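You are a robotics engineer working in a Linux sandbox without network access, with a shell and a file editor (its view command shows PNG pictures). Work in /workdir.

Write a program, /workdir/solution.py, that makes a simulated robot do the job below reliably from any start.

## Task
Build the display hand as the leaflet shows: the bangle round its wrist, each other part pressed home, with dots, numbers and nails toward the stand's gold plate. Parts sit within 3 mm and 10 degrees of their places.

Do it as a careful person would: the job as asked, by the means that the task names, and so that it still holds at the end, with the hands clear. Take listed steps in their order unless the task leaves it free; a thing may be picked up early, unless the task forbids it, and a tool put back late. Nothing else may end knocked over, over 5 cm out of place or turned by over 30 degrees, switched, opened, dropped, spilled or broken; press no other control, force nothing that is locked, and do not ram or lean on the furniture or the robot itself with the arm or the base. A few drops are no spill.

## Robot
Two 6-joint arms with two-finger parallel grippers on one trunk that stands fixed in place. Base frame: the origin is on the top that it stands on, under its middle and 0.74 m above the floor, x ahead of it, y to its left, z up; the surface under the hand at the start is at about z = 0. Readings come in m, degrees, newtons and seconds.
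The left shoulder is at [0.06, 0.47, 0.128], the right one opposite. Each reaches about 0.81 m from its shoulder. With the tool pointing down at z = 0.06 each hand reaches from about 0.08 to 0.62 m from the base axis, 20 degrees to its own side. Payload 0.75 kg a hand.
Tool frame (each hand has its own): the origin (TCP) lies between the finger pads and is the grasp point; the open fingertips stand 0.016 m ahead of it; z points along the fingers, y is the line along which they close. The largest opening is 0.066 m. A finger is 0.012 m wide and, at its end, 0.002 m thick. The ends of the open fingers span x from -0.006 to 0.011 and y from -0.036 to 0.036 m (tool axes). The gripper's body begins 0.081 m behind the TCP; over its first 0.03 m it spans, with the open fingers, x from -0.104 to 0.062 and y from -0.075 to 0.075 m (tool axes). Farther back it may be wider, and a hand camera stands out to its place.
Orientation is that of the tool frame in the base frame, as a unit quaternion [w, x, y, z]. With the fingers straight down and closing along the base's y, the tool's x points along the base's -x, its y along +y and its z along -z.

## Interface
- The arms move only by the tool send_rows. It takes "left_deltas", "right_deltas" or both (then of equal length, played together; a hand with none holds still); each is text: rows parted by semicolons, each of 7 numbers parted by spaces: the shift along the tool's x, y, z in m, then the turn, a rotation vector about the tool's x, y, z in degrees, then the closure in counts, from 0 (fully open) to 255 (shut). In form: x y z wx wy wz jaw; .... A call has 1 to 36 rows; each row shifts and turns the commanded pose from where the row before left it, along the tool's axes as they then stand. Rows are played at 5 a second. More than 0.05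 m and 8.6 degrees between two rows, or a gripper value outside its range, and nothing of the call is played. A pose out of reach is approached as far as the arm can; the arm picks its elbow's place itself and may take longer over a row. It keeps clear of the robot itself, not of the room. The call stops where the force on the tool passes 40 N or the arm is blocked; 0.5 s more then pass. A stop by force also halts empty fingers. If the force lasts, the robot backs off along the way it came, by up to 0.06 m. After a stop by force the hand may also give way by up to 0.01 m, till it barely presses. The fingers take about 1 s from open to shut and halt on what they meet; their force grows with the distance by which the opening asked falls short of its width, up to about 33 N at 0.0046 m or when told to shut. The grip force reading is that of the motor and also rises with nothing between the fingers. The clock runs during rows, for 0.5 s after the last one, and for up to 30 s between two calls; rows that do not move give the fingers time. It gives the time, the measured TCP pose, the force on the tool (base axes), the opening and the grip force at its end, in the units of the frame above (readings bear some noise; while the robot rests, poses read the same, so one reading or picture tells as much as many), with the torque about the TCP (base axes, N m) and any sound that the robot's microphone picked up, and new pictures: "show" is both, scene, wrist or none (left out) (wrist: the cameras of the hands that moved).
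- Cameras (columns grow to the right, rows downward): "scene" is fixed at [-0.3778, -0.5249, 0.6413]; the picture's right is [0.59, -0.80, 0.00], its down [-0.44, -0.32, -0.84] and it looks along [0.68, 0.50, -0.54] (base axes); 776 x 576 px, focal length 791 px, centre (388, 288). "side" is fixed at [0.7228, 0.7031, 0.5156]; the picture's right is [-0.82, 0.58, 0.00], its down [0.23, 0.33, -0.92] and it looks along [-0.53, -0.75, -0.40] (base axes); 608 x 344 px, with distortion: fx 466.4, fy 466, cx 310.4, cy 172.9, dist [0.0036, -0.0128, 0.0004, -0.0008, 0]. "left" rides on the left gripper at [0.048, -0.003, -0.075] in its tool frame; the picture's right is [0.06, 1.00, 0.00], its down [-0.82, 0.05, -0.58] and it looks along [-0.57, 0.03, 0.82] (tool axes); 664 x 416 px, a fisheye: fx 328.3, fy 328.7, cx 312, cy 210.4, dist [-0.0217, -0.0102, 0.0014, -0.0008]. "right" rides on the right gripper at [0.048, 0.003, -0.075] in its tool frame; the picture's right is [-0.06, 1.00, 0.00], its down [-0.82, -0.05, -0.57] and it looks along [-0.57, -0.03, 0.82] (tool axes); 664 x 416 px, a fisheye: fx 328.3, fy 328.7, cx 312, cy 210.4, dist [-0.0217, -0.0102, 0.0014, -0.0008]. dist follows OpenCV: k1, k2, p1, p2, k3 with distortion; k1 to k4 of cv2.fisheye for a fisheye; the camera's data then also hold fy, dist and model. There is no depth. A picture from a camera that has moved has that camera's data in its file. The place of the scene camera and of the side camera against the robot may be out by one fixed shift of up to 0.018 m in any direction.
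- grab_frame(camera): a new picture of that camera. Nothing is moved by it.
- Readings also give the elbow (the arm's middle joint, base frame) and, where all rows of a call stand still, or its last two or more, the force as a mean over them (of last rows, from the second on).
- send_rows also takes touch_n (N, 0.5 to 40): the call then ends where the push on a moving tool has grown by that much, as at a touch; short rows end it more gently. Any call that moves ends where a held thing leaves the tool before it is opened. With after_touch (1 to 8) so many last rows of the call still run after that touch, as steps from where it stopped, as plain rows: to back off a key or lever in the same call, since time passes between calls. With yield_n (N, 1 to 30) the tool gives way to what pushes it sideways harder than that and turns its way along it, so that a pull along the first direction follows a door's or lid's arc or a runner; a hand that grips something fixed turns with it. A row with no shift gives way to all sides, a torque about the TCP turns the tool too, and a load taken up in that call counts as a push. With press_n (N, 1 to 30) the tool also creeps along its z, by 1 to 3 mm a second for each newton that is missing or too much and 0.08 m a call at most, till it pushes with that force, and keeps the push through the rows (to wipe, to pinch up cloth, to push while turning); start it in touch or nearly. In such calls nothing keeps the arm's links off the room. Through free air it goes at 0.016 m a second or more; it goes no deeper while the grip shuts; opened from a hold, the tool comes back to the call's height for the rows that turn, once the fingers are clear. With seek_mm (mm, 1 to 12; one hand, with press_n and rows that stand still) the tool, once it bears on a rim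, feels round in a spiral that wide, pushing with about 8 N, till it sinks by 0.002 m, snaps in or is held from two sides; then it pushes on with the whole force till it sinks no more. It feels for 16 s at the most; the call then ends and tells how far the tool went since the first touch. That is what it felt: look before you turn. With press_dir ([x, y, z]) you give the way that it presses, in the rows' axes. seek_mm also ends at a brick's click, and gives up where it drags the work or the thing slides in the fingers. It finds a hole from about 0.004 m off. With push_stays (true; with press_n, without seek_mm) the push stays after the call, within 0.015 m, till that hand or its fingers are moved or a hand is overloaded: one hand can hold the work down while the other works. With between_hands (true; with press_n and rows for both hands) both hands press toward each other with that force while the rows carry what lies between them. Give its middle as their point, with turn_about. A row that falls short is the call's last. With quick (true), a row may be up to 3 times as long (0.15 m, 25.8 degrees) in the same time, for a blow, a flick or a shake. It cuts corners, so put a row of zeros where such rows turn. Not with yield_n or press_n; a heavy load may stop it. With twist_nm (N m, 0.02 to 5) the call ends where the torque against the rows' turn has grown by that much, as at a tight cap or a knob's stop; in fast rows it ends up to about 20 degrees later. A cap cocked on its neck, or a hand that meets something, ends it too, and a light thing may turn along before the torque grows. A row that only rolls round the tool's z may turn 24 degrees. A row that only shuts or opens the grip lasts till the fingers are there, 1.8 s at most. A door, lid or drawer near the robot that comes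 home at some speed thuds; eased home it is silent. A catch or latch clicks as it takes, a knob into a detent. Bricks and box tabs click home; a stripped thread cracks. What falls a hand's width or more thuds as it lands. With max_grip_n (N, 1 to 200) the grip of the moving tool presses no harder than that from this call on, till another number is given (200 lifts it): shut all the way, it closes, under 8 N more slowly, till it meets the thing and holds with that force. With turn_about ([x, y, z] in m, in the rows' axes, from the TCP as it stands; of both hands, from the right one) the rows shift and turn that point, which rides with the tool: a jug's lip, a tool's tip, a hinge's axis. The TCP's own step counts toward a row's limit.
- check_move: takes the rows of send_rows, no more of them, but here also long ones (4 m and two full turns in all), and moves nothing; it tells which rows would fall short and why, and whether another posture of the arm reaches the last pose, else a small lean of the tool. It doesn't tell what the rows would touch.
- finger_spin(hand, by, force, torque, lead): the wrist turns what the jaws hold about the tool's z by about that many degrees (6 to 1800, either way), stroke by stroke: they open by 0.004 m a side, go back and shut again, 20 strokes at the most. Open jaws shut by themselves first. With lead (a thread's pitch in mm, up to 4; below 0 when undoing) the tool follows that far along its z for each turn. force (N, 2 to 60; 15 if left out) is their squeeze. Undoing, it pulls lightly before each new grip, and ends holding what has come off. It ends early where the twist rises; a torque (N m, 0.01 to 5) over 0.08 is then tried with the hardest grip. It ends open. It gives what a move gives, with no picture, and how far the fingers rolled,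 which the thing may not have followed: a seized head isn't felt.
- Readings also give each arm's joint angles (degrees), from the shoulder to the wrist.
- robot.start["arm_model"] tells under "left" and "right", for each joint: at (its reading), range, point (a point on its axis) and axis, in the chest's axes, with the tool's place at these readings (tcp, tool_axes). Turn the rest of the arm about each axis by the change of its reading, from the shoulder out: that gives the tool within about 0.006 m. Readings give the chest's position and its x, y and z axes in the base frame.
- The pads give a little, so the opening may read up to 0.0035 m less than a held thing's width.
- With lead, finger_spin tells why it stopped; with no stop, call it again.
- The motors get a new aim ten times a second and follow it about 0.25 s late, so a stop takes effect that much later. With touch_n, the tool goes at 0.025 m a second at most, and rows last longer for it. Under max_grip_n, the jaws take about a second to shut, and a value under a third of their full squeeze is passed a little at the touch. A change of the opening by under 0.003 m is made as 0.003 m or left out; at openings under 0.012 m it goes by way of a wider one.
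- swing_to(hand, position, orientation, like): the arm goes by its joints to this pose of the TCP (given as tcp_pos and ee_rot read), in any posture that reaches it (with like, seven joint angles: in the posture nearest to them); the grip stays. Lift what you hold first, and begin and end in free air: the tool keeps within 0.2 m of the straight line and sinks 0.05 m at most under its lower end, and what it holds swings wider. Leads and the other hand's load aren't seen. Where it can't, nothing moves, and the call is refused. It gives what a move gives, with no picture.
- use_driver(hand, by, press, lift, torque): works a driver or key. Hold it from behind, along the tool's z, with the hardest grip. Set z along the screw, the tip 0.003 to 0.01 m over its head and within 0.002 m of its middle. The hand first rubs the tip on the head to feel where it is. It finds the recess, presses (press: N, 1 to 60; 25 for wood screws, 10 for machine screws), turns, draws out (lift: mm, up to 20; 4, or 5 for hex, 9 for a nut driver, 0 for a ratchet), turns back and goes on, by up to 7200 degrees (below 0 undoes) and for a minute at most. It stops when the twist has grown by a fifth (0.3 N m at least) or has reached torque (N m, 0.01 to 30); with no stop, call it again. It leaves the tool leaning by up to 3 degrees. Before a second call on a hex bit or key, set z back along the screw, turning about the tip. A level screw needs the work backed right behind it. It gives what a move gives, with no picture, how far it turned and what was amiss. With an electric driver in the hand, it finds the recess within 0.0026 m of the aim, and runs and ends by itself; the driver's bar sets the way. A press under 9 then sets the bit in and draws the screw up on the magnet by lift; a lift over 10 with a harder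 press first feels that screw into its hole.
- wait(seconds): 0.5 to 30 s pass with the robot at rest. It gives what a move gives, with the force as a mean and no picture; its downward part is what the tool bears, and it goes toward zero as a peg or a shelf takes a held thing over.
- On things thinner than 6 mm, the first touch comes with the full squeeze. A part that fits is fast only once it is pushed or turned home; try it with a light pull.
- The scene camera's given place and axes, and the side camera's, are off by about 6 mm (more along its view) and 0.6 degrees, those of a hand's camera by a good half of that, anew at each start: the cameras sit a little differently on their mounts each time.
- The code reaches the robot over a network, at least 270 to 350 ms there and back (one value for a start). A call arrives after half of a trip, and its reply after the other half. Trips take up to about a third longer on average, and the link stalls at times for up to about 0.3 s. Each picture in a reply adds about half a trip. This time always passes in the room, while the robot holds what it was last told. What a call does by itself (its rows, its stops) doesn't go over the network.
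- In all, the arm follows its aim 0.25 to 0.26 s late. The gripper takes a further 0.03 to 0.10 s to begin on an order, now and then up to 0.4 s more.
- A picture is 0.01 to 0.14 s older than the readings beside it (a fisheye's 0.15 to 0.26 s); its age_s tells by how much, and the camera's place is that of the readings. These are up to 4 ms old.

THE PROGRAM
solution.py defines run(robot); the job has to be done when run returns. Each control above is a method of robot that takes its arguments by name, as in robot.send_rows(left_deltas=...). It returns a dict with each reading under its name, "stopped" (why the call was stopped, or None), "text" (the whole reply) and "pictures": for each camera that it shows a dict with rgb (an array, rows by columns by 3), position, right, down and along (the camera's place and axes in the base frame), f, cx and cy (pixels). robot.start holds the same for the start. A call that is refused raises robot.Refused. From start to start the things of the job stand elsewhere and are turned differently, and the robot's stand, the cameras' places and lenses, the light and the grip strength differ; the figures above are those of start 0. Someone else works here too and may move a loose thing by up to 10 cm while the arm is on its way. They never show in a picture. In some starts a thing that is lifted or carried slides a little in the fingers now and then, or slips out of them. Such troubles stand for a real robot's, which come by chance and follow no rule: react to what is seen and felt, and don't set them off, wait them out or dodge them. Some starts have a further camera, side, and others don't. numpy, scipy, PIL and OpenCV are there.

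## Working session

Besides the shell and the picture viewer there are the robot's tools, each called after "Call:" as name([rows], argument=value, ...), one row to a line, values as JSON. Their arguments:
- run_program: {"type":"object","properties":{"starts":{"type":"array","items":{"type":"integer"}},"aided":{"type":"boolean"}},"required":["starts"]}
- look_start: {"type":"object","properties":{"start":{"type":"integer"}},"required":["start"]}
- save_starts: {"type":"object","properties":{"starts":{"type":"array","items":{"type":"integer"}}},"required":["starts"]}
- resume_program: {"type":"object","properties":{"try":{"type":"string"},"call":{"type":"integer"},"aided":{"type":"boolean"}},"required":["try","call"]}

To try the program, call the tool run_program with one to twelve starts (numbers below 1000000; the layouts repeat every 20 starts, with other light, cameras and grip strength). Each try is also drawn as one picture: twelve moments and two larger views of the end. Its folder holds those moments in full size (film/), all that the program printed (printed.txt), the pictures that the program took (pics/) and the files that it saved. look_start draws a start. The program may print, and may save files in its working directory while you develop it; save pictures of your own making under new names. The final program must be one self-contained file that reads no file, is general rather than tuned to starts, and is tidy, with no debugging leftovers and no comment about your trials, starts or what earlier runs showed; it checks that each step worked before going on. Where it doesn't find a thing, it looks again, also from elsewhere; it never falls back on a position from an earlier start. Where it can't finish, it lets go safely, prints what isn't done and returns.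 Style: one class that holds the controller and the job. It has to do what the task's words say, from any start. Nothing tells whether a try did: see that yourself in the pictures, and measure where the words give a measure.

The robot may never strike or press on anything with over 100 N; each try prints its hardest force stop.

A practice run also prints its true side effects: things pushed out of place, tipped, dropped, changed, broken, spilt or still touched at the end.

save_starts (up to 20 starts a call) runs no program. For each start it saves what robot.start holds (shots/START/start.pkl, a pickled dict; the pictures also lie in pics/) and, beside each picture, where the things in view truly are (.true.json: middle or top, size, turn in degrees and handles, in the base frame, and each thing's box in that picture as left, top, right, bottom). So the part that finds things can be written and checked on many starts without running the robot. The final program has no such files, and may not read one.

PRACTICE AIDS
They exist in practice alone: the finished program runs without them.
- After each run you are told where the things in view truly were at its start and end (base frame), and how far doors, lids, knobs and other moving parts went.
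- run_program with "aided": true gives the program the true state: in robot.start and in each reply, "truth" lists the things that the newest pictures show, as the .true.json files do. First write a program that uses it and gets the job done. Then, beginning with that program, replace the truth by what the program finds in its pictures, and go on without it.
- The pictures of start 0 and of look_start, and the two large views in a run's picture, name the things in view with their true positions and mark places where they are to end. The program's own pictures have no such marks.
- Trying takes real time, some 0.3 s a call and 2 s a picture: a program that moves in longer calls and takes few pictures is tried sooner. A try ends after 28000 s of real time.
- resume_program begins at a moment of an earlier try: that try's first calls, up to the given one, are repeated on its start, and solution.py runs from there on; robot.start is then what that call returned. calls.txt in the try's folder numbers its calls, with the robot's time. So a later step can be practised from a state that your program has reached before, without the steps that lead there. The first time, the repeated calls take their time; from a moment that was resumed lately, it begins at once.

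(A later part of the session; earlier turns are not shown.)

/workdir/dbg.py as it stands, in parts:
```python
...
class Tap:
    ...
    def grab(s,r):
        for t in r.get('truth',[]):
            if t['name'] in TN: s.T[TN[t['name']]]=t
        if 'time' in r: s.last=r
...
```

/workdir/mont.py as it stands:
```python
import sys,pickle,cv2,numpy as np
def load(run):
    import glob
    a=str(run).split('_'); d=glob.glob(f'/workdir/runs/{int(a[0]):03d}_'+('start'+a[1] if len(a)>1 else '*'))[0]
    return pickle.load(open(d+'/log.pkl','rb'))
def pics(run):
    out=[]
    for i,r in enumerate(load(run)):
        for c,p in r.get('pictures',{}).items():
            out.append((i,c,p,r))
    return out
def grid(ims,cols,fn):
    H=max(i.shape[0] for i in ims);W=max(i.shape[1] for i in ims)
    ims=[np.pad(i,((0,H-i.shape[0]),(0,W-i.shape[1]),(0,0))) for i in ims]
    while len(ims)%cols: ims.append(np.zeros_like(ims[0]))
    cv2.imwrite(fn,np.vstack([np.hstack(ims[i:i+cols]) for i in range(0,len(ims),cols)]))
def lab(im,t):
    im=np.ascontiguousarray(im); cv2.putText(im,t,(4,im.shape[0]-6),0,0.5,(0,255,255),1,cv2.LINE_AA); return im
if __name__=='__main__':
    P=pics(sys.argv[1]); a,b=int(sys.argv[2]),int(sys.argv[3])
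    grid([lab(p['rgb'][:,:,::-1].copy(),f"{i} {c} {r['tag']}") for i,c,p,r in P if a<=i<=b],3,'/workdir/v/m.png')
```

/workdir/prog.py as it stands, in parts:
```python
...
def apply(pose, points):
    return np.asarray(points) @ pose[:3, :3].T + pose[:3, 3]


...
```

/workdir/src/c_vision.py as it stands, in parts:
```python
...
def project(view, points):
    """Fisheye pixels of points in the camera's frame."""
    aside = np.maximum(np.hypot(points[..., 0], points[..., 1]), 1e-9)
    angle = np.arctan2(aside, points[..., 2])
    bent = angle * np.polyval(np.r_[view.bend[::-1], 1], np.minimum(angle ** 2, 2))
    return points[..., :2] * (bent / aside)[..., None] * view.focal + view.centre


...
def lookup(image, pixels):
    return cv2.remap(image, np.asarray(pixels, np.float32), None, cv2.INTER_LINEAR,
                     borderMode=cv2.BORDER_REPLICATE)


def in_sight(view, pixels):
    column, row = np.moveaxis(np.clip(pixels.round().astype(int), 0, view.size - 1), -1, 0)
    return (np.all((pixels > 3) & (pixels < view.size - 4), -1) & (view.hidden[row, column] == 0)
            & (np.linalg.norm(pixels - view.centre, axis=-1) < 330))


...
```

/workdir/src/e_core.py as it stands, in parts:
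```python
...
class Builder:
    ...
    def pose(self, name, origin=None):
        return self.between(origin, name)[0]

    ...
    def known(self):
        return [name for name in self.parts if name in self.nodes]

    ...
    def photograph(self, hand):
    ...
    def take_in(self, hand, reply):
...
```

Call:
run_program(starts=[100,101,102,104,106,107,108,109,111,117], aided=true)

```text
start 100: the program ran to its end; ended at 35 s after 16 calls; force stops 0; side effects: none; picture: runs/008_start100/film.png
truly, at the start (base frame, m): hand stand middle [0.167, -0.047, 0.017], turned -178.0 degrees; jade bangle middle [0.18, 0.288, 0.01], turned -90.0 degrees; wrist piece middle [0.18, 0.188, 0.032], turned -90.0 degrees; palm piece middle [0.285, 0.24, 0.046], turned -90.0 degrees; thumb piece middle [0.27, -0.28, 0.031], turned -84.0 degrees; index finger piece middle [0.259, -0.169, 0.038], turned -84.0 degrees; middle finger piece middle [0.273, -0.317, 0.044], turned -84.0 degrees; ring finger piece middle [0.262, -0.206, 0.041], turned -84.0 degrees; little finger piece middle [0.266, -0.243, 0.033], turned -84.0 degrees; red nail tip middle [0.172, -0.215, 0.021], turned -84.0 degrees; pink nail tip middle [0.183, -0.325, 0.021], turned -84.0 degrees; gold nail tip middle [0.169, -0.178, 0.021], turned -84.0 degrees; purple nail tip middle [0.176, -0.252, 0.021], turned -84.0 degrees; teal nail tip middle [0.179, -0.289, 0.021], turned -84.0 degrees; pink staff t-shirt middle [0.384, 0.496, 0.049], its own corners (two of the hem, then the upper outer ends) [[0.508, 0.501, 0.013], [0.373, 0.499, 0.005], [0.485, 0.571, 0.005], [0.458, 0.434, 0.005]], the middle of its top edge [0.247, 0.526, 0.006], 12% lying open; shirt basket middle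 [0.375, 0.5, 0.035], turned -90.0 degrees
truly, at the end (base frame, m): hand stand middle [0.167, -0.047, 0.017], turned -178.0 degrees; jade bangle middle [0.18, 0.288, 0.01], turned -90.0 degrees; wrist piece middle [0.18, 0.188, 0.032], turned -90.0 degrees; palm piece middle [0.285, 0.24, 0.046], turned -90.0 degrees; thumb piece middle [0.27, -0.28, 0.031], turned -84.0 degrees; index finger piece middle [0.259, -0.169, 0.038], turned -84.0 degrees; middle finger piece middle [0.273, -0.317, 0.044], turned -84.0 degrees; ring finger piece middle [0.262, -0.206, 0.041], turned -84.0 degrees; little finger piece middle [0.266, -0.243, 0.033], turned -84.0 degrees; red nail tip middle [0.172, -0.215, 0.021], turned -84.0 degrees; pink nail tip middle [0.183, -0.325, 0.021], turned -84.0 degrees; gold nail tip middle [0.169, -0.178, 0.021], turned -84.0 degrees; purple nail tip middle [0.176, -0.252, 0.021], turned -84.0 degrees; teal nail tip middle [0.179, -0.289, 0.021], turned -84.0 degrees; white finger tray middle [0.216, -0.248, 0.009], turned -84.0 degrees; grey hand part tray middle [0.225, 0.24, 0.006], turned -90.0 degrees
[5] look sta 0.90/135/30.5 wri 0.94/106/2.9 ban 0.96/160/2.4 pal 0.77/211/0.7
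[5 10] left [260. 250.   0.] 0.34 22 -15 [ 60.2 -26.2 111.8  -4.3  89.5  45.3]
[7] look sta 0.85/179/3.1 pal 0.64/32/1.5 thu 0.69/19/1.3 lit 0.68/14/1.0 ind 0.81/32/0.6 rin 0.72/25/0.5 mid 0.82/30/0.6
[7 14] left [230.   0.   0.] 0.34 22 -60 [73.9  9.9 74.1 -3.5 87.3 14.3]
[9] look sta 0.96/108/5.3 wri 0.86/158/0.2 ban 0.95/193/0.3 pal 0.81/199/0.3
[9 19] left [179.4 188.2  29. ] 0.19 42 -0.027243280326459285 [ 96.4  -8.1 124.  -29.8  66.7 108.1]
[12] look sta 0.93/153/30.2 wri 0.82/21/1.9 pal 0.79/105/0.4 ind 0.73/45/0.5 rin 0.70/16/0.2
[12 28] right [230.   0.   0.] 0.34 22 60 [72.1 10.1 74.1 -1.4 90.2 12.3]
[14] look sta 0.97/137/1.7 wri 0.91/43/0.3 ban 0.65/17/0.1 pal 0.93/15/0.2 thu 0.91/45/0.3 lit 0.75/36/0.6 ind 0.79/44/0.6 rin 0.79/47/0.4 mid 0.82/51/0.5 thuN 0.94/24/0.9 midN 0.96/25/0.4
[14 31] right [ 280. -250.    0.] 0.34 22 15 [ 56.5 -22.5 110.6  -8.6  88.2  37.1]
[16] look sta 0.99/54/0.8 thu 0.81/69/0.6 lit 0.73/64/0.2 ind 0.75/72/0.3 rin 0.83/80/0.2 mid 0.85/69/0.2
[16 35] right [ 266.2 -242.9   37. ] 0.2 42 5.999432028328599 [ 72.8 -20.8 133.4 -31.9  60.6  75.1]

start 101: the program ran to its end; ended at 35 s after 16 calls; force stops 0; side effects: none; picture: runs/008_start101/film.png
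truly, at the start (base frame, m): hand stand middle [0.264, -0.015, 0.017], turned -160.0 degrees; jade bangle middle [0.22, 0.286, 0.01], turned -80.0 degrees; wrist piece middle [0.237, 0.187, 0.032], turned -80.0 degrees; palm piece middle [0.331, 0.256, 0.046], turned -80.0 degrees; thumb piece middle [0.336, -0.267, 0.031], turned -77.0 degrees; index finger piece middle [0.312, -0.159, 0.038], turned -77.0 degrees; middle finger piece middle [0.344, -0.303, 0.044], turned -77.0 degrees; ring finger piece middle [0.32, -0.195, 0.041], turned -77.0 degrees; little finger piece middle [0.328, -0.231, 0.033], turned -77.0 degrees; red nail tip middle [0.232, -0.214, 0.021], turned -77.0 degrees; pink nail tip middle [0.256, -0.323, 0.021], turned -77.0 degrees; gold nail tip middle [0.224, -0.178, 0.021], turned -77.0 degrees; purple nail tip middle [0.24, -0.251, 0.021], turned -77.0 degrees; teal nail tip middle [0.248, -0.287, 0.021], turned -77.0 degrees; white finger tray middle [0.279, -0.242, 0.009], turned -77.0 degrees; grey hand part tray middle [0.272, 0.246, 0.006], turned -80.0 degrees
truly, at the end (base frame, m): hand stand middle [0.264, -0.015, 0.017], turned -160.0 degrees; jade bangle middle [0.22, 0.286, 0.01], turned -80.0 degrees; wrist piece middle [0.237, 0.187, 0.032], turned -80.0 degrees; palm piece middle [0.331, 0.256, 0.046], turned -80.0 degrees; thumb piece middle [0.336, -0.267, 0.031], turned -77.0 degrees; index finger piece middle [0.312, -0.159, 0.038], turned -77.0 degrees; middle finger piece middle [0.344, -0.303, 0.044], turned -77.0 degrees; ring finger piece middle [0.32, -0.195, 0.041], turned -77.0 degrees; little finger piece middle [0.328, -0.231, 0.033], turned -77.0 degrees; red nail tip middle [0.232, -0.214, 0.021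], turned -77.0 degrees; pink nail tip middle [0.256, -0.323, 0.021], turned -77.0 degrees; gold nail tip middle [0.224, -0.178, 0.021], turned -77.0 degrees; purple nail tip middle [0.24, -0.251, 0.021], turned -77.0 degrees; teal nail tip middle [0.248, -0.287, 0.021], turned -77.0 degrees; white finger tray middle [0.279, -0.242, 0.009], turned -77.0 degrees; grey hand part tray middle [0.272, 0.246, 0.006], turned -80.0 degrees
[5] look sta 0.88/89/25.9 wri 0.91/96/1.1 ban 0.95/142/1.5 pal 0.83/191/1.0 midN 0.86/14/1.5
[5 9] left [260. 250.   0.] 0.34 22 -15 [ 60.8 -26.5 111.8  -4.3  89.9  45.5]
[7] look sta 0.83/188/0.6 pal 0.84/75/1.0 thu 0.70/18/1.3 lit 0.70/14/0.7 ind 0.78/32/0.6 rin 0.70/23/0.4 mid 0.66/30/0.8 thuN 0.82/21/2.1 litN 0.96/14/1.1 indN 0.73/12/1.2 rinN 0.95/15/1.1 midN 0.80/21/0.6
[7 13] left [230.   0.   0.] 0.34 22 -60 [73.7 11.2 73.7 -6.4 90.9  9.9]
[9] look sta 0.88/153/3.2 wri 0.88/159/0.5 ban 0.95/183/0.7 pal 0.92/168/0.5
[9 18] left [236.5 187.7  29. ] 0.19 42 10.039190418927035 [ 84.1  -2.2 118.7 -32.6  69.6 101.8]
[12] look sta 0.94/188/22.5 wri 0.94/53/2.3 ban 0.85/20/0.7 pal 0.89/113/0.4 ind 0.80/45/1.5 rin 0.81/42/0.7
[12 27] right [230.   0.   0.] 0.34 22 60 [72.4 10.7 73.2 -1.2 90.4 12.5]
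[14] look sta 0.96/103/2.6 wri 0.96/47/0.4 ban 0.88/37/0.2 thu 0.80/43/0.1 lit 0.73/37/0.3 ind 0.80/27/0.4 rin 0.81/45/0.3 mid 0.82/50/0.5 thuN 0.76/29/1.0 litN 0.78/23/0.4 indN 0.86/25/0.8 rinN 0.66/27/0.8 midN 0.96/26/0.4
[14 31] right [ 280. -250.    0.] 0.34 22 15 [ 52.  -24.1 111.1  -0.4  90.9  33.4]
[16] look sta 0.97/111/1.5 pal 0.87/18/0.1 thu 0.77/68/0.1 lit 0.80/63/0.2 ind 0.84/71/0.1 rin 0.85/78/0.0 mid 0.92/61/0.0
[16 34] right [ 328.6 -231.    37. ] 0.2 42 12.99680693907672 [ 54.3 -18.3 130.2 -19.6  53.1  50. ]

start 102: the program ran to its end; ended at 35 s after 16 calls; force stops 0; side effects: none; picture: runs/008_start102/film.png
truly, at the start (base frame, m): hand stand middle [0.151, 0.002, 0.017], turned -5.0 degrees; jade bangle middle [0.19, 0.317, 0.01], turned -96.0 degrees; wrist piece middle [0.179, 0.218, 0.032], turned -96.0 degrees; palm piece middle [0.289, 0.258, 0.046], turned -96.0 degrees; thumb piece middle [0.284, -0.275, 0.031], turned -87.0 degrees; index finger piece middle [0.278, -0.164, 0.038], turned -87.0 degrees; middle finger piece middle [0.285, -0.312, 0.044], turned -87.0 degrees; ring finger piece middle [0.28, -0.201, 0.041], turned -87.0 degrees; little finger piece middle [0.282, -0.238, 0.033], turned -87.0 degrees; red nail tip middle [0.189, -0.205, 0.021], turned -87.0 degrees; pink nail tip middle [0.195, -0.316, 0.021], turned -87.0 degrees; gold nail tip middle [0.188, -0.168, 0.021], turned -87.0 degrees; purple nail tip middle [0.191, -0.242, 0.021], turned -87.0 degrees; teal nail tip middle [0.193, -0.279, 0.021], turned -87.0 degrees; display hand leaflet middle [0.485, -0.222, 0.133], turned -86.0 degrees; white finger tray middle [0.232, -0.24, 0.009], turned -87.0 degrees
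truly, at the end (base frame, m): hand stand middle [0.151, 0.002, 0.017], turned -5.0 degrees; jade bangle middle [0.19, 0.317, 0.01], turned -96.0 degrees; wrist piece middle [0.179, 0.218, 0.032], turned -96.0 degrees; palm piece middle [0.289, 0.258, 0.046], turned -96.0 degrees; thumb piece middle [0.284, -0.275, 0.031], turned -87.0 degrees; index finger piece middle [0.278, -0.164, 0.038], turned -87.0 degrees; middle finger piece middle [0.285, -0.312, 0.044], turned -87.0 degrees; ring finger piece middle [0.28, -0.201, 0.041], turned -87.0 degrees; little finger piece middle [0.282, -0.238, 0.033], turned -87.0 degrees; red nail tip middle [0.189, -0.205, 0.021], turned -87.0 degrees; pink nail tip middle [0.195, -0.316, 0.021], turned -87.0 degrees; gold nail tip middle [0.188, -0.168, 0.021], turned -87.0 degrees; purple nail tip middle [0.191, -0.242, 0.021], turned -87.0 degrees; teal nail tip middle [0.193, -0.279, 0.021], turned -87.0 degrees; white finger tray middle [0.232, -0.24, 0.009], turned -87.0 degrees; grey hand part tray middle [0.23, 0.265, 0.006], turned -96.0 degrees
[5] look sta 0.98/123/28.2 wri 0.92/101/0.9 ban 0.96/93/0.5 pal 0.83/217/0.2
[5 10] left [260. 250.   0.] 0.34 22 -15 [ 60.4 -26.  111.6  -4.3  89.9  44.8]
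[7] look sta 0.90/179/3.2 thu 0.74/21/1.2 lit 0.71/18/0.7 ind 0.79/33/0.5 rin 0.74/24/0.4 mid 0.81/32/0.8
[7 13] left [230.   0.   0.] 0.34 22 -60 [72.3  8.3 75.   1.3 89.  11. ]
[9] look sta 0.99/110/2.4 wri 0.85/156/0.3 ban 0.96/192/0.4 pal 0.90/197/0.3
[9 19] left [178.7 218.2  29. ] 0.19 42 -6.13780045202175 [ 96.  -19.3 133.1 -25.7  67.9  99.4]
[12] look sta 0.88/179/12.1 pal 0.91/102/2.8 ind 0.75/35/1.1
[12 27] right [230.   0.   0.] 0.34 22 60 [72.2  9.8 74.5 -1.5 89.7 12.1]
[14] look sta 0.94/131/1.4 wri 0.98/32/0.1 ban 0.83/16/0.3 thu 0.87/46/0.7 lit 0.78/36/0.8 rin 0.80/45/0.2 mid 0.80/52/0.1 thuN 0.94/29/1.3 litN 0.82/22/0.8 indN 0.94/25/0.3 rinN 0.84/23/0.8 midN 0.95/24/0.5
[14 30] right [ 280. -250.    0.] 0.34 22 15 [ 55.2 -23.9 111.1  -4.9  89.8  40.6]
[16] look sta 0.97/19/1.4 thu 0.84/68/0.1 lit 0.77/64/0.2 ind 0.84/73/0.8 rin 0.82/71/0.1 mid 0.94/62/0.1
[16 34] right [ 281.7 -237.7   37. ] 0.2 42 2.999368064229671 [ 69.6 -19.9 132.2 -28.6  61.1  79.7]

start 104: the program ran to its end; ended at 33 s after 16 calls; force stops 0; side effects: none; picture: runs/008_start104/film.png
truly, at the start (base frame, m): hand stand middle [0.285, 0.019, 0.017], turned 87.0 degrees; jade bangle middle [0.28, 0.364, 0.01], turned -86.0 degrees; wrist piece middle [0.288, 0.265, 0.032], turned -86.0 degrees; palm piece middle [0.388, 0.324, 0.046], turned -86.0 degrees; thumb piece middle [0.385, -0.242, 0.031], turned -90.0 degrees; index finger piece middle [0.384, -0.131, 0.038], turned -90.0 degrees; middle finger piece middle [0.386, -0.279, 0.044], turned -90.0 degrees; ring finger piece middle [0.385, -0.168, 0.041], turned -90.0 degrees; little finger piece middle [0.385, -0.205, 0.033], turned -90.0 degrees; red nail tip middle [0.294, -0.168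, 0.021], turned -90.0 degrees; pink nail tip middle [0.295, -0.279, 0.021], turned -90.0 degrees; gold nail tip middle [0.294, -0.131, 0.021], turned -90.0 degrees; purple nail tip middle [0.294, -0.205, 0.021], turned -90.0 degrees; teal nail tip middle [0.295, -0.242, 0.021], turned -90.0 degrees; white finger tray middle [0.335, -0.205, 0.009], turned -90.0 degrees; display hand leaflet middle [0.594, -0.19, 0.133], turned -92.0 degrees
truly, at the end (base frame, m): hand stand middle [0.285, 0.019, 0.017], turned 87.0 degrees; jade bangle middle [0.28, 0.364, 0.01], turned -86.0 degrees; wrist piece middle [0.288, 0.265, 0.032], turned -86.0 degrees; palm piece middle [0.388, 0.324, 0.046], turned -86.0 degrees; thumb piece middle [0.385, -0.242, 0.031], turned -90.0 degrees; index finger piece middle [0.384, -0.131, 0.038], turned -90.0 degrees; middle finger piece middle [0.386, -0.279, 0.044], turned -90.0 degrees; ring finger piece middle [0.385, -0.168, 0.041], turned -90.0 degrees; little finger piece middle [0.385, -0.205, 0.033], turned -90.0 degrees; red nail tip middle [0.294, -0.168, 0.021], turned -90.0 degrees; pink nail tip middle [0.295, -0.279, 0.021], turned -90.0 degrees; gold nail tip middle [0.294, -0.131, 0.021], turned -90.0 degrees; purple nail tip middle [0.294, -0.205, 0.021], turned -90.0 degrees; teal nail tip middle [0.295, -0.242, 0.021], turned -90.0 degrees; white finger tray middle [0.335, -0.205, 0.009], turned -90.0 degrees; grey hand part tray middle [0.329, 0.32, 0.006], turned -86.0 degrees
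[5] look sta 0.99/52/17.1 wri 0.92/97/2.3 ban 0.96/130/1.3 pal 0.81/151/0.8
[5 9] left [260. 250.   0.] 0.34 22 -15 [ 60.6 -25.9 111.2  -4.4  90.2  45.2]
[7] look sta 0.75/185/4.1 thu 0.65/28/0.5 lit 0.71/27/0.3 ind 0.84/35/0.5 rin 0.84/36/0.5 mid 0.80/35/1.1 thuN 0.89/25/0.8 litN 0.87/18/1.5 indN 0.75/17/1.1 rinN 0.84/22/0.6 midN 0.92/22/0.3
[7 13] left [230.   0.   0.] 0.34 22 -60 [72.7  9.8 74.6 -0.5 88.4 11. ]
[9] look sta 0.99/95/1.2 wri 0.87/156/0.5 ban 0.93/190/0.7 pal 0.93/182/0.8
[9 18] left [287.6 265.   29. ] 0.19 42 4.104953678920282 [ 67.8 -19.4 135.  -28.   58.3  84.6]
[12] look sta 0.94/176/1.6 wri 0.87/56/1.3 ban 0.81/63/0.1 pal 0.82/93/0.4 thu 0.76/38/0.3 lit 0.76/35/0.3 ind 0.82/43/0.6 rin 0.80/45/0.2 mid 0.98/14/0.5 thuN 0.80/31/0.1 midN 0.87/29/0.3
[12 26] right [230.   0.   0.] 0.34 22 60 [71.9  9.5 74.4 -1.5 90.4 11.9]
[14] look sta 0.95/50/0.5 ban 0.81/21/0.4 thu 0.80/37/0.2 lit 0.79/33/0.1 ind 0.87/38/0.2 rin 0.88/42/0.1 mid 0.79/48/0.3 thuN 0.88/28/0.3 litN 0.85/26/0.3 indN 0.57/30/0.4 rinN 0.90/24/0.2 midN 0.98/22/0.0
[14 29] right [ 280. -250.    0.] 0.34 22 15 [ 57.  -24.1 110.1  -3.9  89.1  42.1]
[16] look sta 0.94/36/1.0 thu 0.81/69/0.4 lit 0.70/64/0.3 ind 0.77/75/0.2 rin 0.83/79/0.2 mid 0.89/66/0.0
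[16 32] right [ 385.2 -204.7   37. ] 0.2 42 -0.002332565886732141 [ 55.6  -3.6 115.3 -25.6  55.7  68.4]

start 106: the program ran to its end; ended at 33 s after 16 calls; force stops 0; side effects: none; picture: runs/008_start106/film.png
truly, at the start (base frame, m): hand stand middle [0.272, -0.026, 0.017], turned -83.0 degrees; jade bangle middle [0.227, 0.298, 0.01], turned -99.0 degrees; wrist piece middle [0.212, 0.2, 0.032], turned -99.0 degrees; palm piece middle [0.324, 0.235, 0.046], turned -99.0 degrees; thumb piece middle [0.328, -0.279, 0.031], turned -79.0 degrees; index finger piece middle [0.306, -0.17, 0.038], turned -79.0 degrees; middle finger piece middle [0.335, -0.315, 0.044], turned -79.0 degrees; ring finger piece middle [0.313, -0.206, 0.041], turned -79.0 degrees; little finger piece middle [0.32, -0.243, 0.033], turned -79.0 degrees; red nail tip middle [0.224, -0.224, 0.021], turned -79.0 degrees; pink nail tip middle [0.246, -0.333, 0.021], turned -79.0 degrees; gold nail tip middle [0.217, -0.188, 0.021], turned -79.0 degrees; purple nail tip middle [0.231, -0.261, 0.021], turned -79.0 degrees; teal nail tip middle [0.239, -0.297, 0.021], turned -79.0 degrees; white finger tray middle [0.271, -0.253, 0.009], turned -79.0 degrees; grey hand part tray middle [0.265, 0.244, 0.006], turned -99.0 degrees
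truly, at the end (base frame, m): hand stand middle [0.272, -0.026, 0.017], turned -83.0 degrees; jade bangle middle [0.227, 0.298, 0.01], turned -99.0 degrees; wrist piece middle [0.212, 0.2, 0.032], turned -99.0 degrees; palm piece middle [0.324, 0.235, 0.046], turned -99.0 degrees; thumb piece middle [0.328, -0.279, 0.031], turned -79.0 degrees; index finger piece middle [0.306, -0.17, 0.038], turned -79.0 degrees; middle finger piece middle [0.335, -0.315, 0.044], turned -79.0 degrees; ring finger piece middle [0.313, -0.206, 0.041], turned -79.0 degrees; little finger piece middle [0.32, -0.243, 0.033], turned -79.0 degrees; red nail tip middle [0.224, -0.224, 0.021], turned -79.0 degrees; pink nail tip middle [0.246, -0.333, 0.021], turned -79.0 degrees; gold nail tip middle [0.217, -0.188, 0.021], turned -79.0 degrees; purple nail tip middle [0.231, -0.261, 0.021], turned -79.0 degrees; teal nail tip middle [0.239, -0.297, 0.021], turned -79.0 degrees; white finger tray middle [0.271, -0.253, 0.009], turned -79.0 degrees; grey hand part tray middle [0.265, 0.244, 0.006], turned -99.0 degrees
[5] look sta 0.94/63/3.7 wri 0.92/103/1.6 ban 0.94/155/2.6 pal 0.81/200/1.0 midN 0.88/16/1.3
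[5 9] left [260. 250.   0.] 0.34 22 -15 [ 60.2 -26.1 111.8  -4.3  89.7  45.2]
[7] look sta 0.94/177/1.9 pal 0.86/89/1.0 thu 0.66/18/0.7 lit 0.65/14/1.0 ind 0.78/32/0.9 rin 0.71/23/0.1 mid 0.72/28/0.7 thuN 0.89/20/1.7 indN 0.63/16/1.0 rinN 0.93/15/0.8 midN 0.90/21/0.9
[7 13] left [230.   0.   0.] 0.34 22 -60 [72.1  9.1 75.8 -0.2 90.2 14. ]
[9] look sta 0.84/74/4.8 wri 0.83/154/0.7 ban 0.92/185/0.3 pal 0.84/188/0.4
[9 18] left [212.  200.3  29. ] 0.19 42 -9.054522913867928 [ 86.7 -15.4 131.8 -27.6  62.2  93.3]
[12] look sta 0.93/189/12.2 wri 0.95/70/1.7 ban 0.89/55/0.2 pal 0.94/102/0.3 ind 0.79/45/0.9 rin 0.76/39/0.1
[12 26] right [230.   0.   0.] 0.34 22 60 [72.   9.9 74.4 -1.3 89.9 12. ]
[14] look sta 0.89/97/0.5 wri 0.92/49/0.1 ban 0.76/41/0.0 thu 0.81/43/0.2 lit 0.74/36/0.4 ind 0.76/36/0.6 rin 0.77/45/0.3 mid 0.86/49/0.4 thuN 0.73/29/0.9 litN 0.82/22/0.6 indN 0.93/25/1.1 rinN 0.54/26/0.6 midN 0.95/25/0.9
[14 29] right [ 280. -250.    0.] 0.34 22 15 [ 57.1 -23.7 111.6  -6.6  87.3  43.2]
[16] look sta 0.99/118/1.3 thu 0.81/69/0.1 lit 0.82/65/0.3 ind 0.85/73/0.2 rin 0.88/76/0.1 mid 0.97/51/0.2
[16 32] right [ 320.6 -242.6   37. ] 0.2 42 10.996732065941245 [ 59.5 -19.8 133.1 -26.8  51.   62.4]

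start 107: the program ran to its end; ended at 34 s after 16 calls; force stops 0; side effects: none; picture: runs/008_start107/film.png
truly, at the start (base frame, m): hand stand middle [0.233, 0.008, 0.017], turned 66.0 degrees; jade bangle middle [0.236, 0.312, 0.01], turned -92.0 degrees; wrist piece middle [0.232, 0.212, 0.032], turned -92.0 degrees; palm piece middle [0.339, 0.259, 0.046], turned -92.0 degrees; thumb piece middle [0.328, -0.27, 0.031], turned -77.0 degrees; index finger piece middle [0.303, -0.162, 0.038], turned -77.0 degrees; middle finger piece middle [0.336, -0.306, 0.044], turned -77.0 degrees; ring finger piece middle [0.311, -0.198, 0.041], turned -77.0 degrees; little finger piece middle [0.319, -0.234, 0.033], turned -77.0 degrees; red nail tip middle [0.223, -0.218, 0.021], turned -77.0 degrees; pink nail tip middle [0.248, -0.326, 0.021], turned -77.0 degrees; gold nail tip middle [0.214, -0.182, 0.021], turned -77.0 degrees; purple nail tip middle [0.231, -0.254, 0.021], turned -77.0 degrees; teal nail tip middle [0.24, -0.29, 0.021], turned -77.0 degrees; display hand leaflet middle [0.539, -0.212, 0.133], turned -90.0 degrees; grey hand part tray middle [0.279, 0.262, 0.006], turned -92.0 degrees
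truly, at the end (base frame, m): hand stand middle [0.233, 0.008, 0.017], turned 66.0 degrees; jade bangle middle [0.236, 0.312, 0.01], turned -92.0 degrees; wrist piece middle [0.232, 0.212, 0.032], turned -92.0 degrees; palm piece middle [0.339, 0.259, 0.046], turned -92.0 degrees; thumb piece middle [0.328, -0.27, 0.031], turned -77.0 degrees; index finger piece middle [0.303, -0.162, 0.038], turned -77.0 degrees; middle finger piece middle [0.336, -0.306, 0.044], turned -77.0 degrees; ring finger piece middle [0.311, -0.198, 0.041], turned -77.0 degrees; little finger piece middle [0.319, -0.234, 0.033], turned -77.0 degrees; red nail tip middle [0.223, -0.218, 0.021], turned -77.0 degrees; pink nail tip middle [0.248, -0.326, 0.021], turned -77.0 degrees; gold nail tip middle [0.214, -0.182, 0.021], turned -77.0 degrees; purple nail tip middle [0.231, -0.254, 0.021], turned -77.0 degrees; teal nail tip middle [0.24, -0.29, 0.021], turned -77.0 degrees; white finger tray middle [0.271, -0.245, 0.009], turned -77.0 degrees; grey hand part tray middle [0.279, 0.262, 0.006], turned -92.0 degrees
[5] look sta 0.99/139/34.0 wri 0.94/103/4.1 ban 0.96/147/2.3 pal 0.82/194/0.4 midN 0.94/16/1.6
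[5 9] left [260. 250.   0.] 0.34 22 -15 [ 60.7 -26.4 112.2  -4.5  89.2  45.4]
[7] look sta 0.88/194/2.9 pal 0.86/72/0.9 thu 0.78/17/0.7 lit 0.64/14/0.7 ind 0.81/31/0.5 rin 0.77/22/0.1 mid 0.84/30/0.4 thuN 0.89/21/1.5 litN 0.86/17/1.6 indN 0.79/12/0.9 rinN 0.92/17/1.4 midN 0.89/22/0.6
[7 13] left [230.   0.   0.] 0.34 22 -60 [70.3  9.2 75.8  2.3 91.   8.3]
[9] look sta 0.98/149/3.7 wri 0.85/154/0.3 ban 0.97/183/0.6 pal 0.90/188/0.2
[9 18] left [232.2 212.8  29. ] 0.19 42 -2.0386431409737042 [ 80.1 -15.3 131.2 -25.4  63.9  88.9]
[12] look sta 0.92/188/9.5 wri 0.87/65/1.0 ban 0.83/67/0.5 pal 0.84/103/1.4 ind 0.75/47/0.9 rin 0.75/46/0.5
[12 26] right [230.   0.   0.] 0.34 22 60 [72.   9.7 74.6 -1.4 90.  12.2]
[14] look sta 0.95/110/2.3 wri 0.85/46/0.3 ban 0.65/31/0.2 thu 0.75/42/0.4 lit 0.71/37/0.1 ind 0.77/37/0.4 rin 0.79/45/0.3 mid 0.77/50/0.4 thuN 0.70/28/0.1 litN 0.72/22/0.5 indN 0.90/24/0.6 rinN 0.62/24/0.7 midN 0.97/25/0.5
[14 30] right [ 280. -250.    0.] 0.34 22 15 [ 56.9 -24.8 110.9  -5.   88.   42.6]
[16] look sta 0.92/88/1.0 pal 0.96/15/0.5 thu 0.77/69/0.8 lit 0.75/64/0.2 ind 0.84/63/0.2 rin 0.85/79/0.1 mid 0.94/52/0.1
[16 34] right [ 319.6 -233.8   37. ] 0.2 42 12.991509147187145 [ 60.8 -21.  132.7 -24.3  51.5  60.4]

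start 108: the program ran to its end; ended at 34 s after 16 calls; force stops 0; side effects: none; picture: runs/008_start108/film.png
truly, at the start (base frame, m): hand stand middle [0.189, -0.05, 0.017], turned -24.0 degrees; jade bangle middle [0.225, 0.244, 0.01], turned -89.0 degrees; wrist piece middle [0.227, 0.144, 0.032], turned -89.0 degrees; palm piece middle [0.331, 0.198, 0.046], turned -89.0 degrees; thumb piece middle [0.311, -0.338, 0.031], turned -85.0 degrees; index finger piece middle [0.3, -0.227, 0.038], turned -85.0 degrees; middle finger piece middle [0.315, -0.374, 0.044], turned -85.0 degrees; ring finger piece middle [0.304, -0.264, 0.041], turned -85.0 degrees; little finger piece middle [0.308, -0.301, 0.033], turned -85.0 degrees; red nail tip middle [0.214, -0.273, 0.021], turned -85.0 degrees; pink nail tip middle [0.224, -0.383, 0.021], turned -85.0 degrees; gold nail tip middle [0.21, -0.236, 0.021], turned -85.0 degrees; purple nail tip middle [0.217, -0.309, 0.021], turned -85.0 degrees; teal nail tip middle [0.221, -0.346, 0.021], turned -85.0 degrees; pink staff t-shirt middle [0.434, 0.446, 0.049], its own corners (two of the hem, then the upper outer ends) [[0.558, 0.451, 0.013], [0.423, 0.449, 0.005], [0.535, 0.521, 0.005], [0.508, 0.384, 0.005]], the middle of its top edge [0.297, 0.476, 0.006], 12% lying open; shirt basket middle [0.425, 0.45, 0.035], turned -90.0 degrees
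truly, at the end (base frame, m): hand stand middle [0.189, -0.05, 0.017], turned -24.0 degrees; jade bangle middle [0.225, 0.244, 0.01], turned -89.0 degrees; wrist piece middle [0.227, 0.144, 0.032], turned -89.0 degrees; palm piece middle [0.331, 0.198, 0.046], turned -89.0 degrees; thumb piece middle [0.311, -0.338, 0.031], turned -85.0 degrees; index finger piece middle [0.3, -0.227, 0.038], turned -85.0 degrees; middle finger piece middle [0.315, -0.374, 0.044], turned -85.0 degrees; ring finger piece middle [0.304, -0.264, 0.041], turned -85.0 degrees; little finger piece middle [0.308, -0.301, 0.033], turned -85.0 degrees; red nail tip middle [0.214, -0.273, 0.021], turned -85.0 degrees; pink nail tip middle [0.224, -0.383, 0.021], turned -85.0 degrees; gold nail tip middle [0.21, -0.236, 0.021], turned -85.0 degrees; purple nail tip middle [0.217, -0.309, 0.021], turned -85.0 degrees; teal nail tip middle [0.221, -0.346, 0.021], turned -85.0 degrees; white finger tray middle [0.258, -0.306, 0.009], turned -85.0 degrees; grey hand part tray middle [0.271, 0.197, 0.006], turned -89.0 degrees
[5] look sta 0.98/130/12.5 wri 0.91/97/2.3 ban 0.96/145/2.3 pal 0.88/189/0.6
[5 10] left [260. 250.   0.] 0.34 22 -15 [ 60.6 -26.1 111.5  -4.5  90.1  45.6]
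[7] look sta 0.95/181/1.6 wri 0.89/36/0.9 pal 0.93/154/0.5 thu 0.76/15/0.9 ind 0.79/29/0.2 rin 0.73/19/0.4 mid 0.83/27/1.0 thuN 0.92/15/0.7 indN 0.72/12/0.7 midN 0.95/16/0.4
[7 14] left [230.   0.   0.] 0.34 22 -60 [72.  10.2 73.2 -0.3 92.5 11.6]
[9] look sta 0.97/87/1.2 wri 0.88/156/0.2 ban 0.95/190/0.6 pal 0.92/151/0.3
[9 19] left [227.4 144.1  29. ] 0.19 42 1.0630790564710395 [ 84.2   0.4 114.  -27.2  67.7  95.9]
[12] look sta 0.97/127/7.2 wri 0.91/76/2.4 ban 0.88/68/0.1 pal 0.91/117/0.3
[12 27] right [230.   0.   0.] 0.34 22 60 [72.4  9.6 75.1 -1.6 89.6 12.2]
[14] look sta 0.96/162/1.1 wri 0.96/52/0.4 ban 0.78/53/0.1 thu 0.77/43/1.7 lit 0.71/35/0.3 ind 0.78/44/0.3 rin 0.75/45/0.3 mid 0.85/49/0.4 thuN 0.62/28/0.7 litN 0.86/23/0.4 indN 0.98/24/0.9 rinN 0.75/24/0.3 midN 0.84/26/0.6
[14 31] right [ 280. -250.    0.] 0.34 22 15 [ 54.7 -23.1 111.   -3.9  88.3  41. ]
[16] look sta 0.93/32/0.6 thu 0.75/69/0.5 lit 0.78/64/0.2 ind 0.82/72/0.4 rin 0.84/80/0.1 mid 0.86/68/0.3
[16 34] right [ 307.6 -300.9   37. ] 0.2 42 4.997352270463935 [ 54.  -28.5 139.1 -23.9  55.3  62.3]

start 109: the program ran to its end; ended at 32 s after 16 calls; force stops 0; side effects: none; picture: runs/008_start109/film.png
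truly, at the start (base frame, m): hand stand middle [0.288, 0.046, 0.017], turned 129.0 degrees; jade bangle middle [0.278, 0.365, 0.01], turned -100.0 degrees; wrist piece middle [0.261, 0.266, 0.032], turned -100.0 degrees; palm piece middle [0.373, 0.299, 0.046], turned -100.0 degrees; thumb piece middle [0.368, -0.229, 0.031], turned -85.0 degrees; index finger piece middle [0.359, -0.119, 0.038], turned -85.0 degrees; middle finger piece middle [0.371, -0.266, 0.044], turned -85.0 degrees; ring finger piece middle [0.362, -0.156, 0.041], turned -85.0 degrees; little finger piece middle [0.365, -0.192, 0.033], turned -85.0 degrees; red nail tip middle [0.272, -0.163, 0.021], turned -85.0 degrees; pink nail tip middle [0.281, -0.274, 0.021], turned -85.0 degrees; gold nail tip middle [0.268, -0.127, 0.021], turned -85.0 degrees; purple nail tip middle [0.275, -0.2, 0.021], turned -85.0 degrees; teal nail tip middle [0.278, -0.237, 0.021], turned -85.0 degrees; white finger tray middle [0.315, -0.197, 0.009], turned -85.0 degrees; display hand leaflet middle [0.587, -0.081, 0.133], turned -102.0 degrees
truly, at the end (base frame, m): hand stand middle [0.288, 0.046, 0.017], turned 129.0 degrees; jade bangle middle [0.278, 0.365, 0.01], turned -100.0 degrees; wrist piece middle [0.261, 0.266, 0.032], turned -100.0 degrees; palm piece middle [0.373, 0.299, 0.046], turned -100.0 degrees; thumb piece middle [0.368, -0.229, 0.031], turned -85.0 degrees; index finger piece middle [0.359, -0.119, 0.038], turned -85.0 degrees; middle finger piece middle [0.371, -0.266, 0.044], turned -85.0 degrees; ring finger piece middle [0.362, -0.156, 0.041], turned -85.0 degrees; little finger piece middle [0.365, -0.192, 0.033], turned -85.0 degrees; red nail tip middle [0.272, -0.163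, 0.021], turned -85.0 degrees; pink nail tip middle [0.281, -0.274, 0.021], turned -85.0 degrees; gold nail tip middle [0.268, -0.127, 0.021], turned -85.0 degrees; purple nail tip middle [0.275, -0.2, 0.021], turned -85.0 degrees; teal nail tip middle [0.278, -0.237, 0.021], turned -85.0 degrees; white finger tray middle [0.315, -0.197, 0.009], turned -85.0 degrees; grey hand part tray middle [0.314, 0.31, 0.006], turned -100.0 degrees
[5] look sta 0.84/75/34.6 wri 0.86/107/1.4 ban 0.92/138/0.9 pal 0.74/126/0.9
[5 8] left [260. 250.   0.] 0.34 22 -15 [ 60.7 -26.1 111.7  -4.5  89.8  45.3]
[7] look sta 0.78/188/1.6 pal 0.87/28/0.6 thu 0.68/25/2.8 lit 0.66/29/1.3 ind 0.72/38/0.8 rin 0.75/38/0.9 mid 0.82/32/0.7 thuN 0.85/24/1.1 litN 0.76/19/1.4 indN 0.80/18/1.6 rinN 0.82/17/1.3 midN 0.87/27/0.5
[7 12] left [230.   0.   0.] 0.34 22 -60 [71.7  9.9 74.2 -3.3 92.3 15.1]
[9] look sta 0.96/90/4.2 wri 0.86/154/0.5 ban 0.94/185/0.8 pal 0.83/198/0.9
[9 17] left [261.7 266.4  29. ] 0.19 42 -9.978132491411571 [ 70.3 -28.2 141.  -29.4  58.6  77.3]
[12] look sta 0.97/174/26.1 wri 0.91/58/2.9 ban 0.81/57/0.2 pal 0.79/87/0.4 thu 0.66/22/1.7 lit 0.79/37/0.5 ind 0.76/44/0.3 rin 0.74/47/0.5 midN 0.93/27/0.4
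[12 24] right [230.   0.   0.] 0.34 22 60 [71.9  9.8 74.4 -1.2 89.9 12. ]
[14] look sta 0.99/70/1.9 wri 0.92/43/0.4 ban 0.74/27/0.2 thu 0.76/39/1.4 lit 0.68/34/0.7 ind 0.81/28/0.2 rin 0.86/42/0.1 mid 0.85/47/0.1 thuN 0.82/29/0.1 litN 0.71/25/1.2 indN 0.54/30/0.8 rinN 0.83/27/0.5 midN 0.97/24/0.1
[14 28] right [ 280. -250.    0.] 0.34 22 15 [ 53.1 -25.  110.6   2.1  89.1  41.4]
[16] look sta 0.97/76/1.0 thu 0.81/69/0.7 lit 0.78/65/0.3 ind 0.83/72/0.1 rin 0.84/80/0.2 mid 0.88/71/0.1
[16 31] right [ 365.1 -192.6   37. ] 0.2 42 4.996011214412178 [ 56.   -7.  118.6 -18.9  54.1  66.2]

start 111: the program ran to its end; ended at 32 s after 16 calls; force stops 0; side effects: none; picture: runs/008_start111/film.png
truly, at the start (base frame, m): hand stand middle [0.31, -0.058, 0.017], turned 62.0 degrees; jade bangle middle [0.297, 0.257, 0.01], turned -107.0 degrees; wrist piece middle [0.268, 0.161, 0.032], turned -107.0 degrees; palm piece middle [0.383, 0.18, 0.046], turned -107.0 degrees; thumb piece middle [0.379, -0.324, 0.031], turned -82.0 degrees; index finger piece middle [0.364, -0.214, 0.038], turned -82.0 degrees; middle finger piece middle [0.384, -0.361, 0.044], turned -82.0 degrees; ring finger piece middle [0.369, -0.251, 0.041], turned -82.0 degrees; little finger piece middle [0.374, -0.288, 0.033], turned -82.0 degrees; red nail tip middle [0.279, -0.264, 0.021], turned -82.0 degrees; pink nail tip middle [0.294, -0.373, 0.021], turned -82.0 degrees; gold nail tip middle [0.274, -0.227, 0.021], turned -82.0 degrees; purple nail tip middle [0.284, -0.3, 0.021], turned -82.0 degrees; teal nail tip middle [0.289, -0.337, 0.021], turned -82.0 degrees; pink staff t-shirt middle [0.484, 0.446, 0.049], its own corners (two of the hem, then the upper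 outer ends) [[0.608, 0.451, 0.013], [0.473, 0.449, 0.005], [0.585, 0.521, 0.005], [0.558, 0.384, 0.005]], the middle of its top edge [0.347, 0.476, 0.006], 12% lying open; shirt basket middle [0.475, 0.45, 0.035], turned -90.0 degrees
truly, at the end (base frame, m): hand stand middle [0.31, -0.058, 0.017], turned 62.0 degrees; jade bangle middle [0.297, 0.257, 0.01], turned -107.0 degrees; wrist piece middle [0.268, 0.161, 0.032], turned -107.0 degrees; palm piece middle [0.383, 0.18, 0.046], turned -107.0 degrees; thumb piece middle [0.379, -0.324, 0.031], turned -82.0 degrees; index finger piece middle [0.364, -0.214, 0.038], turned -82.0 degrees; middle finger piece middle [0.384, -0.361, 0.044], turned -82.0 degrees; ring finger piece middle [0.369, -0.251, 0.041], turned -82.0 degrees; little finger piece middle [0.374, -0.288, 0.033], turned -82.0 degrees; red nail tip middle [0.279, -0.264, 0.021], turned -82.0 degrees; pink nail tip middle [0.294, -0.373, 0.021], turned -82.0 degrees; gold nail tip middle [0.274, -0.227, 0.021], turned -82.0 degrees; purple nail tip middle [0.284, -0.3, 0.021], turned -82.0 degrees; teal nail tip middle [0.289, -0.337, 0.021], turned -82.0 degrees; white finger tray middle [0.324, -0.295, 0.009], turned -82.0 degrees; grey hand part tray middle [0.326, 0.198, 0.006], turned -107.0 degrees
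[5] look sta 0.99/34/18.2 wri 0.84/92/2.2 ban 0.88/129/2.3 pal 0.73/171/1.2
[5 9] left [260. 250.   0.] 0.34 22 -15 [ 61.  -26.2 111.7  -4.5  89.8  46.1]
[7] look sta 0.84/163/1.3 wri 0.97/52/1.4 pal 0.78/168/0.3 thu 0.66/18/1.9 lit 0.56/15/0.4 ind 0.72/28/1.5 rin 0.68/21/1.0 mid 0.83/27/1.2 thuN 0.86/15/1.0 indN 0.69/15/0.5 rinN 0.61/13/0.7 midN 0.78/19/1.5
[7 13] left [230.   0.   0.] 0.34 22 -60 [71.6 10.3 74.5 -1.1 90.2 14.5]
[9] look sta 0.99/67/2.9 wri 0.87/155/0.5 ban 0.91/184/0.4 pal 0.77/162/0.8 midN 0.68/21/0.4
[9 17] left [268.2 162.   29. ] 0.19 42 -17.07015597955963 [ 73.5  -9.6 125.9 -27.1  53.4  73.2]
[12] look sta 0.81/181/7.8 wri 0.94/71/3.7 ban 0.91/78/0.1 pal 0.80/112/0.2 ind 0.76/43/1.7 rin 0.85/37/1.1
[12 24] right [230.   0.   0.] 0.34 22 60 [72.1  9.9 73.9 -1.5 90.3 12.3]
[14] look sta 0.99/62/0.5 wri 0.96/33/0.2 thu 0.76/39/0.4 lit 0.74/34/0.2 ind 0.82/41/0.8 rin 0.85/45/0.2 thuN 0.57/33/1.1 litN 0.89/24/0.6 indN 0.97/25/0.5 rinN 0.82/28/0.4 midN 0.91/27/1.2
[14 28] right [ 280. -250.    0.] 0.34 22 15 [ 55.3 -24.3 109.9  -2.5  90.8  37.5]
[16] look sta 0.89/99/1.3 thu 0.80/69/0.3 lit 0.80/64/0.4 ind 0.86/72/0.2 rin 0.86/79/0.1 mid 0.95/59/0.6
[16 31] right [ 374.1 -288.    37. ] 0.2 42 7.990142155758491 [ 42.  -20.9 131.9 -17.7  49.8  41.7]

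start 117: the program ran to its end; ended at 34 s after 16 calls; force stops 0; side effects: none; picture: runs/008_start117/film.png
truly, at the start (base frame, m): hand stand middle [0.315, -0.038, 0.017], turned -129.0 degrees; jade bangle middle [0.281, 0.268, 0.01], turned -90.0 degrees; wrist piece middle [0.28, 0.169, 0.032], turned -90.0 degrees; palm piece middle [0.386, 0.219, 0.046], turned -90.0 degrees; thumb piece middle [0.372, -0.332, 0.031], turned -89.0 degrees; index finger piece middle [0.37, -0.221, 0.038], turned -89.0 degrees; middle finger piece middle [0.373, -0.369, 0.044], turned -89.0 degrees; ring finger piece middle [0.371, -0.258, 0.041], turned -89.0 degrees; little finger piece middle [0.372, -0.295, 0.033], turned -89.0 degrees; red nail tip middle [0.28, -0.26, 0.021], turned -89.0 degrees; pink nail tip middle [0.282, -0.371, 0.021], turned -89.0 degrees; gold nail tip middle [0.28, -0.223, 0.021], turned -89.0 degrees; purple nail tip middle [0.281, -0.297, 0.021], turned -89.0 degrees; teal nail tip middle [0.282, -0.334, 0.021], turned -89.0 degrees; grey hand part tray middle [0.326, 0.22, 0.006], turned -90.0 degrees; white finger tray middle [0.322, -0.296, 0.009], turned -89.0 degrees
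truly, at the end (base frame, m): hand stand middle [0.315, -0.038, 0.017], turned -129.0 degrees; jade bangle middle [0.281, 0.268, 0.01], turned -90.0 degrees; wrist piece middle [0.28, 0.169, 0.032], turned -90.0 degrees; palm piece middle [0.386, 0.219, 0.046], turned -90.0 degrees; thumb piece middle [0.372, -0.332, 0.031], turned -89.0 degrees; index finger piece middle [0.37, -0.221, 0.038], turned -89.0 degrees; middle finger piece middle [0.373, -0.369, 0.044], turned -89.0 degrees; ring finger piece middle [0.371, -0.258, 0.041], turned -89.0 degrees; little finger piece middle [0.372, -0.295, 0.033], turned -89.0 degrees; red nail tip middle [0.28, -0.26, 0.021], turned -89.0 degrees; pink nail tip middle [0.282, -0.371, 0.021], turned -89.0 degrees; gold nail tip middle [0.28, -0.223, 0.021], turned -89.0 degrees; purple nail tip middle [0.281, -0.297, 0.021], turned -89.0 degrees; teal nail tip middle [0.282, -0.334, 0.021], turned -89.0 degrees; white finger tray middle [0.322, -0.296, 0.009], turned -89.0 degrees; grey hand part tray middle [0.326, 0.22, 0.006], turned -90.0 degrees
[5] look sta 0.93/63/24.1 wri 0.85/92/1.1 ban 0.94/133/1.4 pal 0.78/176/1.6 thuN 0.68/14/1.3 midN 0.62/16/1.1
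[5 10] left [260. 250.   0.] 0.34 22 -15 [ 60.3 -26.  111.5  -4.5  90.   44.8]
[7] look sta 0.80/163/0.7 wri 0.96/59/1.2 pal 0.85/143/0.5 thu 0.58/21/0.4 lit 0.61/22/1.8 ind 0.67/34/0.6 rin 0.68/34/0.7 mid 0.76/28/0.8 thuN 0.81/20/0.6 litN 0.78/15/1.2 indN 0.60/15/0.5 rinN 0.72/15/0.2 midN 0.79/21/0.5
[7 14] left [230.   0.   0.] 0.34 22 -60 [71.4 10.7 73.4 -1.8 92.1 10.5]
[9] look sta 0.96/151/4.3 wri 0.85/156/1.2 ban 0.93/184/0.5 pal 0.88/189/0.6
[9 19] left [280.6 169.2  29. ] 0.19 42 0.03938954526671523 [ 73.5  -3.6 119.3 -29.1  62.8  86.4]
[12] look sta 0.93/164/15.8 wri 0.90/71/0.9 ban 0.89/77/0.1 pal 0.91/112/0.5 ind 0.77/43/0.9 rin 0.98/18/0.7
[12 26] right [230.   0.   0.] 0.34 22 60 [72.  10.  74.  -1.5 90.4 12.3]
[14] look sta 0.96/33/1.8 thu 0.78/39/0.4 lit 0.67/35/1.0 ind 0.83/42/0.5 rin 0.89/43/0.2 thuN 0.58/32/0.8 litN 0.83/24/0.8 indN 0.94/27/0.2 rinN 0.44/28/0.1 midN 0.97/27/0.7
[14 30] right [ 280. -250.    0.] 0.34 22 15 [ 57.4 -24.  109.9  -5.8  90.7  41.3]
[16] look sta 0.90/49/1.2 thu 0.83/68/0.3 lit 0.74/64/0.2 ind 0.82/68/0.3 rin 0.86/79/0.2 mid 0.98/55/0.5
[16 33] right [ 371.7 -295.4   37. ] 0.2 42 1.0020344100998528 [ 46.6 -19.5 130.8 -25.3  53.   57.2]
```

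```bash
cd /workdir && python3 - <<'E'
import pickle,cv2,numpy as np
from mont import *
ims=[]
for run,idx in (('008_start100',(9,14,16)),('008_start111',(9,14,16)),('008_start117',(5,7,14))):
    L=pickle.load(open(f'runs/{run}/log.pkl','rb'))
    for i in idx:
        for c,p in L[i][2]['pictures'].items(): ims.append(lab(p['rgb'][:300,80:560,::-1].copy(),f'{run} {i} {c}'))
grid(ims,3,'v/m.png')
E
cat > t10.py <<'E'
# poses in the survey pictures (fitted from the true ones), and colours
import pickle,glob,io,contextlib; from dbg import *
np.set_printoptions(precision=2)
out={}
for d in sorted(glob.glob('runs/008_*')):
    L=pickle.load(open(d+'/log.pkl','rb'))
    class R:
        start=L[0][2]; Refused=Exception
        def grab_frame(s,camera): return s.r
    rb=R(); b=Dbg(rb,save=False)
    for k,a,r in L: b.robot.grab(r)
    b.aid(); rec=out[d]={}
    with contextlib.redirect_stdout(io.StringIO()):
      for i,(k,a,r) in enumerate(L[1:],1):
        if k=='grab_frame':
            rb.r=r; v=b.photograph(a['camera']); ok={n:b.see(v,n) for n in b.known()}; rec[i]=(v,{n:b.pose(n,v.camera) for n in ok if ok[n]})
        else: b.take_in(a.get('hand') or ('left' if 'left_deltas' in a else 'right'),r)
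C={}
for d,rec in out.items():
    for i,(v,P) in rec.items():
        for n,p in P.items():
            pts={'stand':[(50,0,18),(-50,0,18),(0,35,18)],'wrist':[(18,0,35),(-18,0,35)],'bangle':[(33.8,0,6),(0,33.8,6),(-33.8,0,6),(0,-33.8,6)],'palm':[(0,0,50),(20,0,50),(-20,0,50)]}.get(n,[(0,0,10),(0,0,20)] if n in DIGITS else [(0,-5.8,24),(0,-5.8,28)])
            u=project(v,apply(p,np.array(pts)*MM))
            if in_sight(v,u).all() and i in(5,7,9,14,16): C.setdefault('finger' if n in DIGITS else n,[]).append(lookup(v.tones,u[None])[0].mean(0))
for n,c in C.items(): print(n,len(c),np.percentile(c,[3,50,97],axis=0).T.round(2).tolist())
pickle.dump({d:{i:P for i,(v,P) in rec.items()} for d,rec in out.items()},open('p008.pkl','wb'))
E
python3 t10.py
```

```text
stand 21 [[78.43, 94.03, 155.92], [-0.08, 0.03, 0.14], [-0.02, 0.01, 0.07]]
wrist 26 [[152.84, 202.47, 229.73], [0.14, 0.22, 0.33], [-0.01, 0.01, 0.07]]
bangle 22 [[113.87, 142.92, 181.46], [-0.27, -0.17, -0.07], [-0.61, -0.53, -0.33]]
palm 23 [[125.91, 161.4, 176.85], [0.27, 0.36, 0.48], [0.01, 0.06, 0.09]]
finger 146 [[124.59, 168.08, 209.65], [0.24, 0.38, 0.48], [-0.0, 0.05, 0.1]]
thumb nail 19 [[107.98, 134.65, 160.53], [0.24, 0.64, 0.89], [0.15, 0.39, 0.8]]
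middle nail 23 [[144.59, 164.51, 185.35], [0.29, 0.52, 0.7], [-0.31, -0.14, -0.03]]
little nail 14 [[130.32, 141.78, 161.66], [-0.51, -0.31, -0.0], [-0.49, -0.41, -0.11]]
index nail 17 [[148.32, 171.53, 199.7], [0.18, 0.23, 0.32], [0.19, 0.43, 0.57]]
ring nail 15 [[109.45, 126.1, 154.79], [-0.23, -0.02, 0.12], [0.24, 0.65, 0.9]]
```

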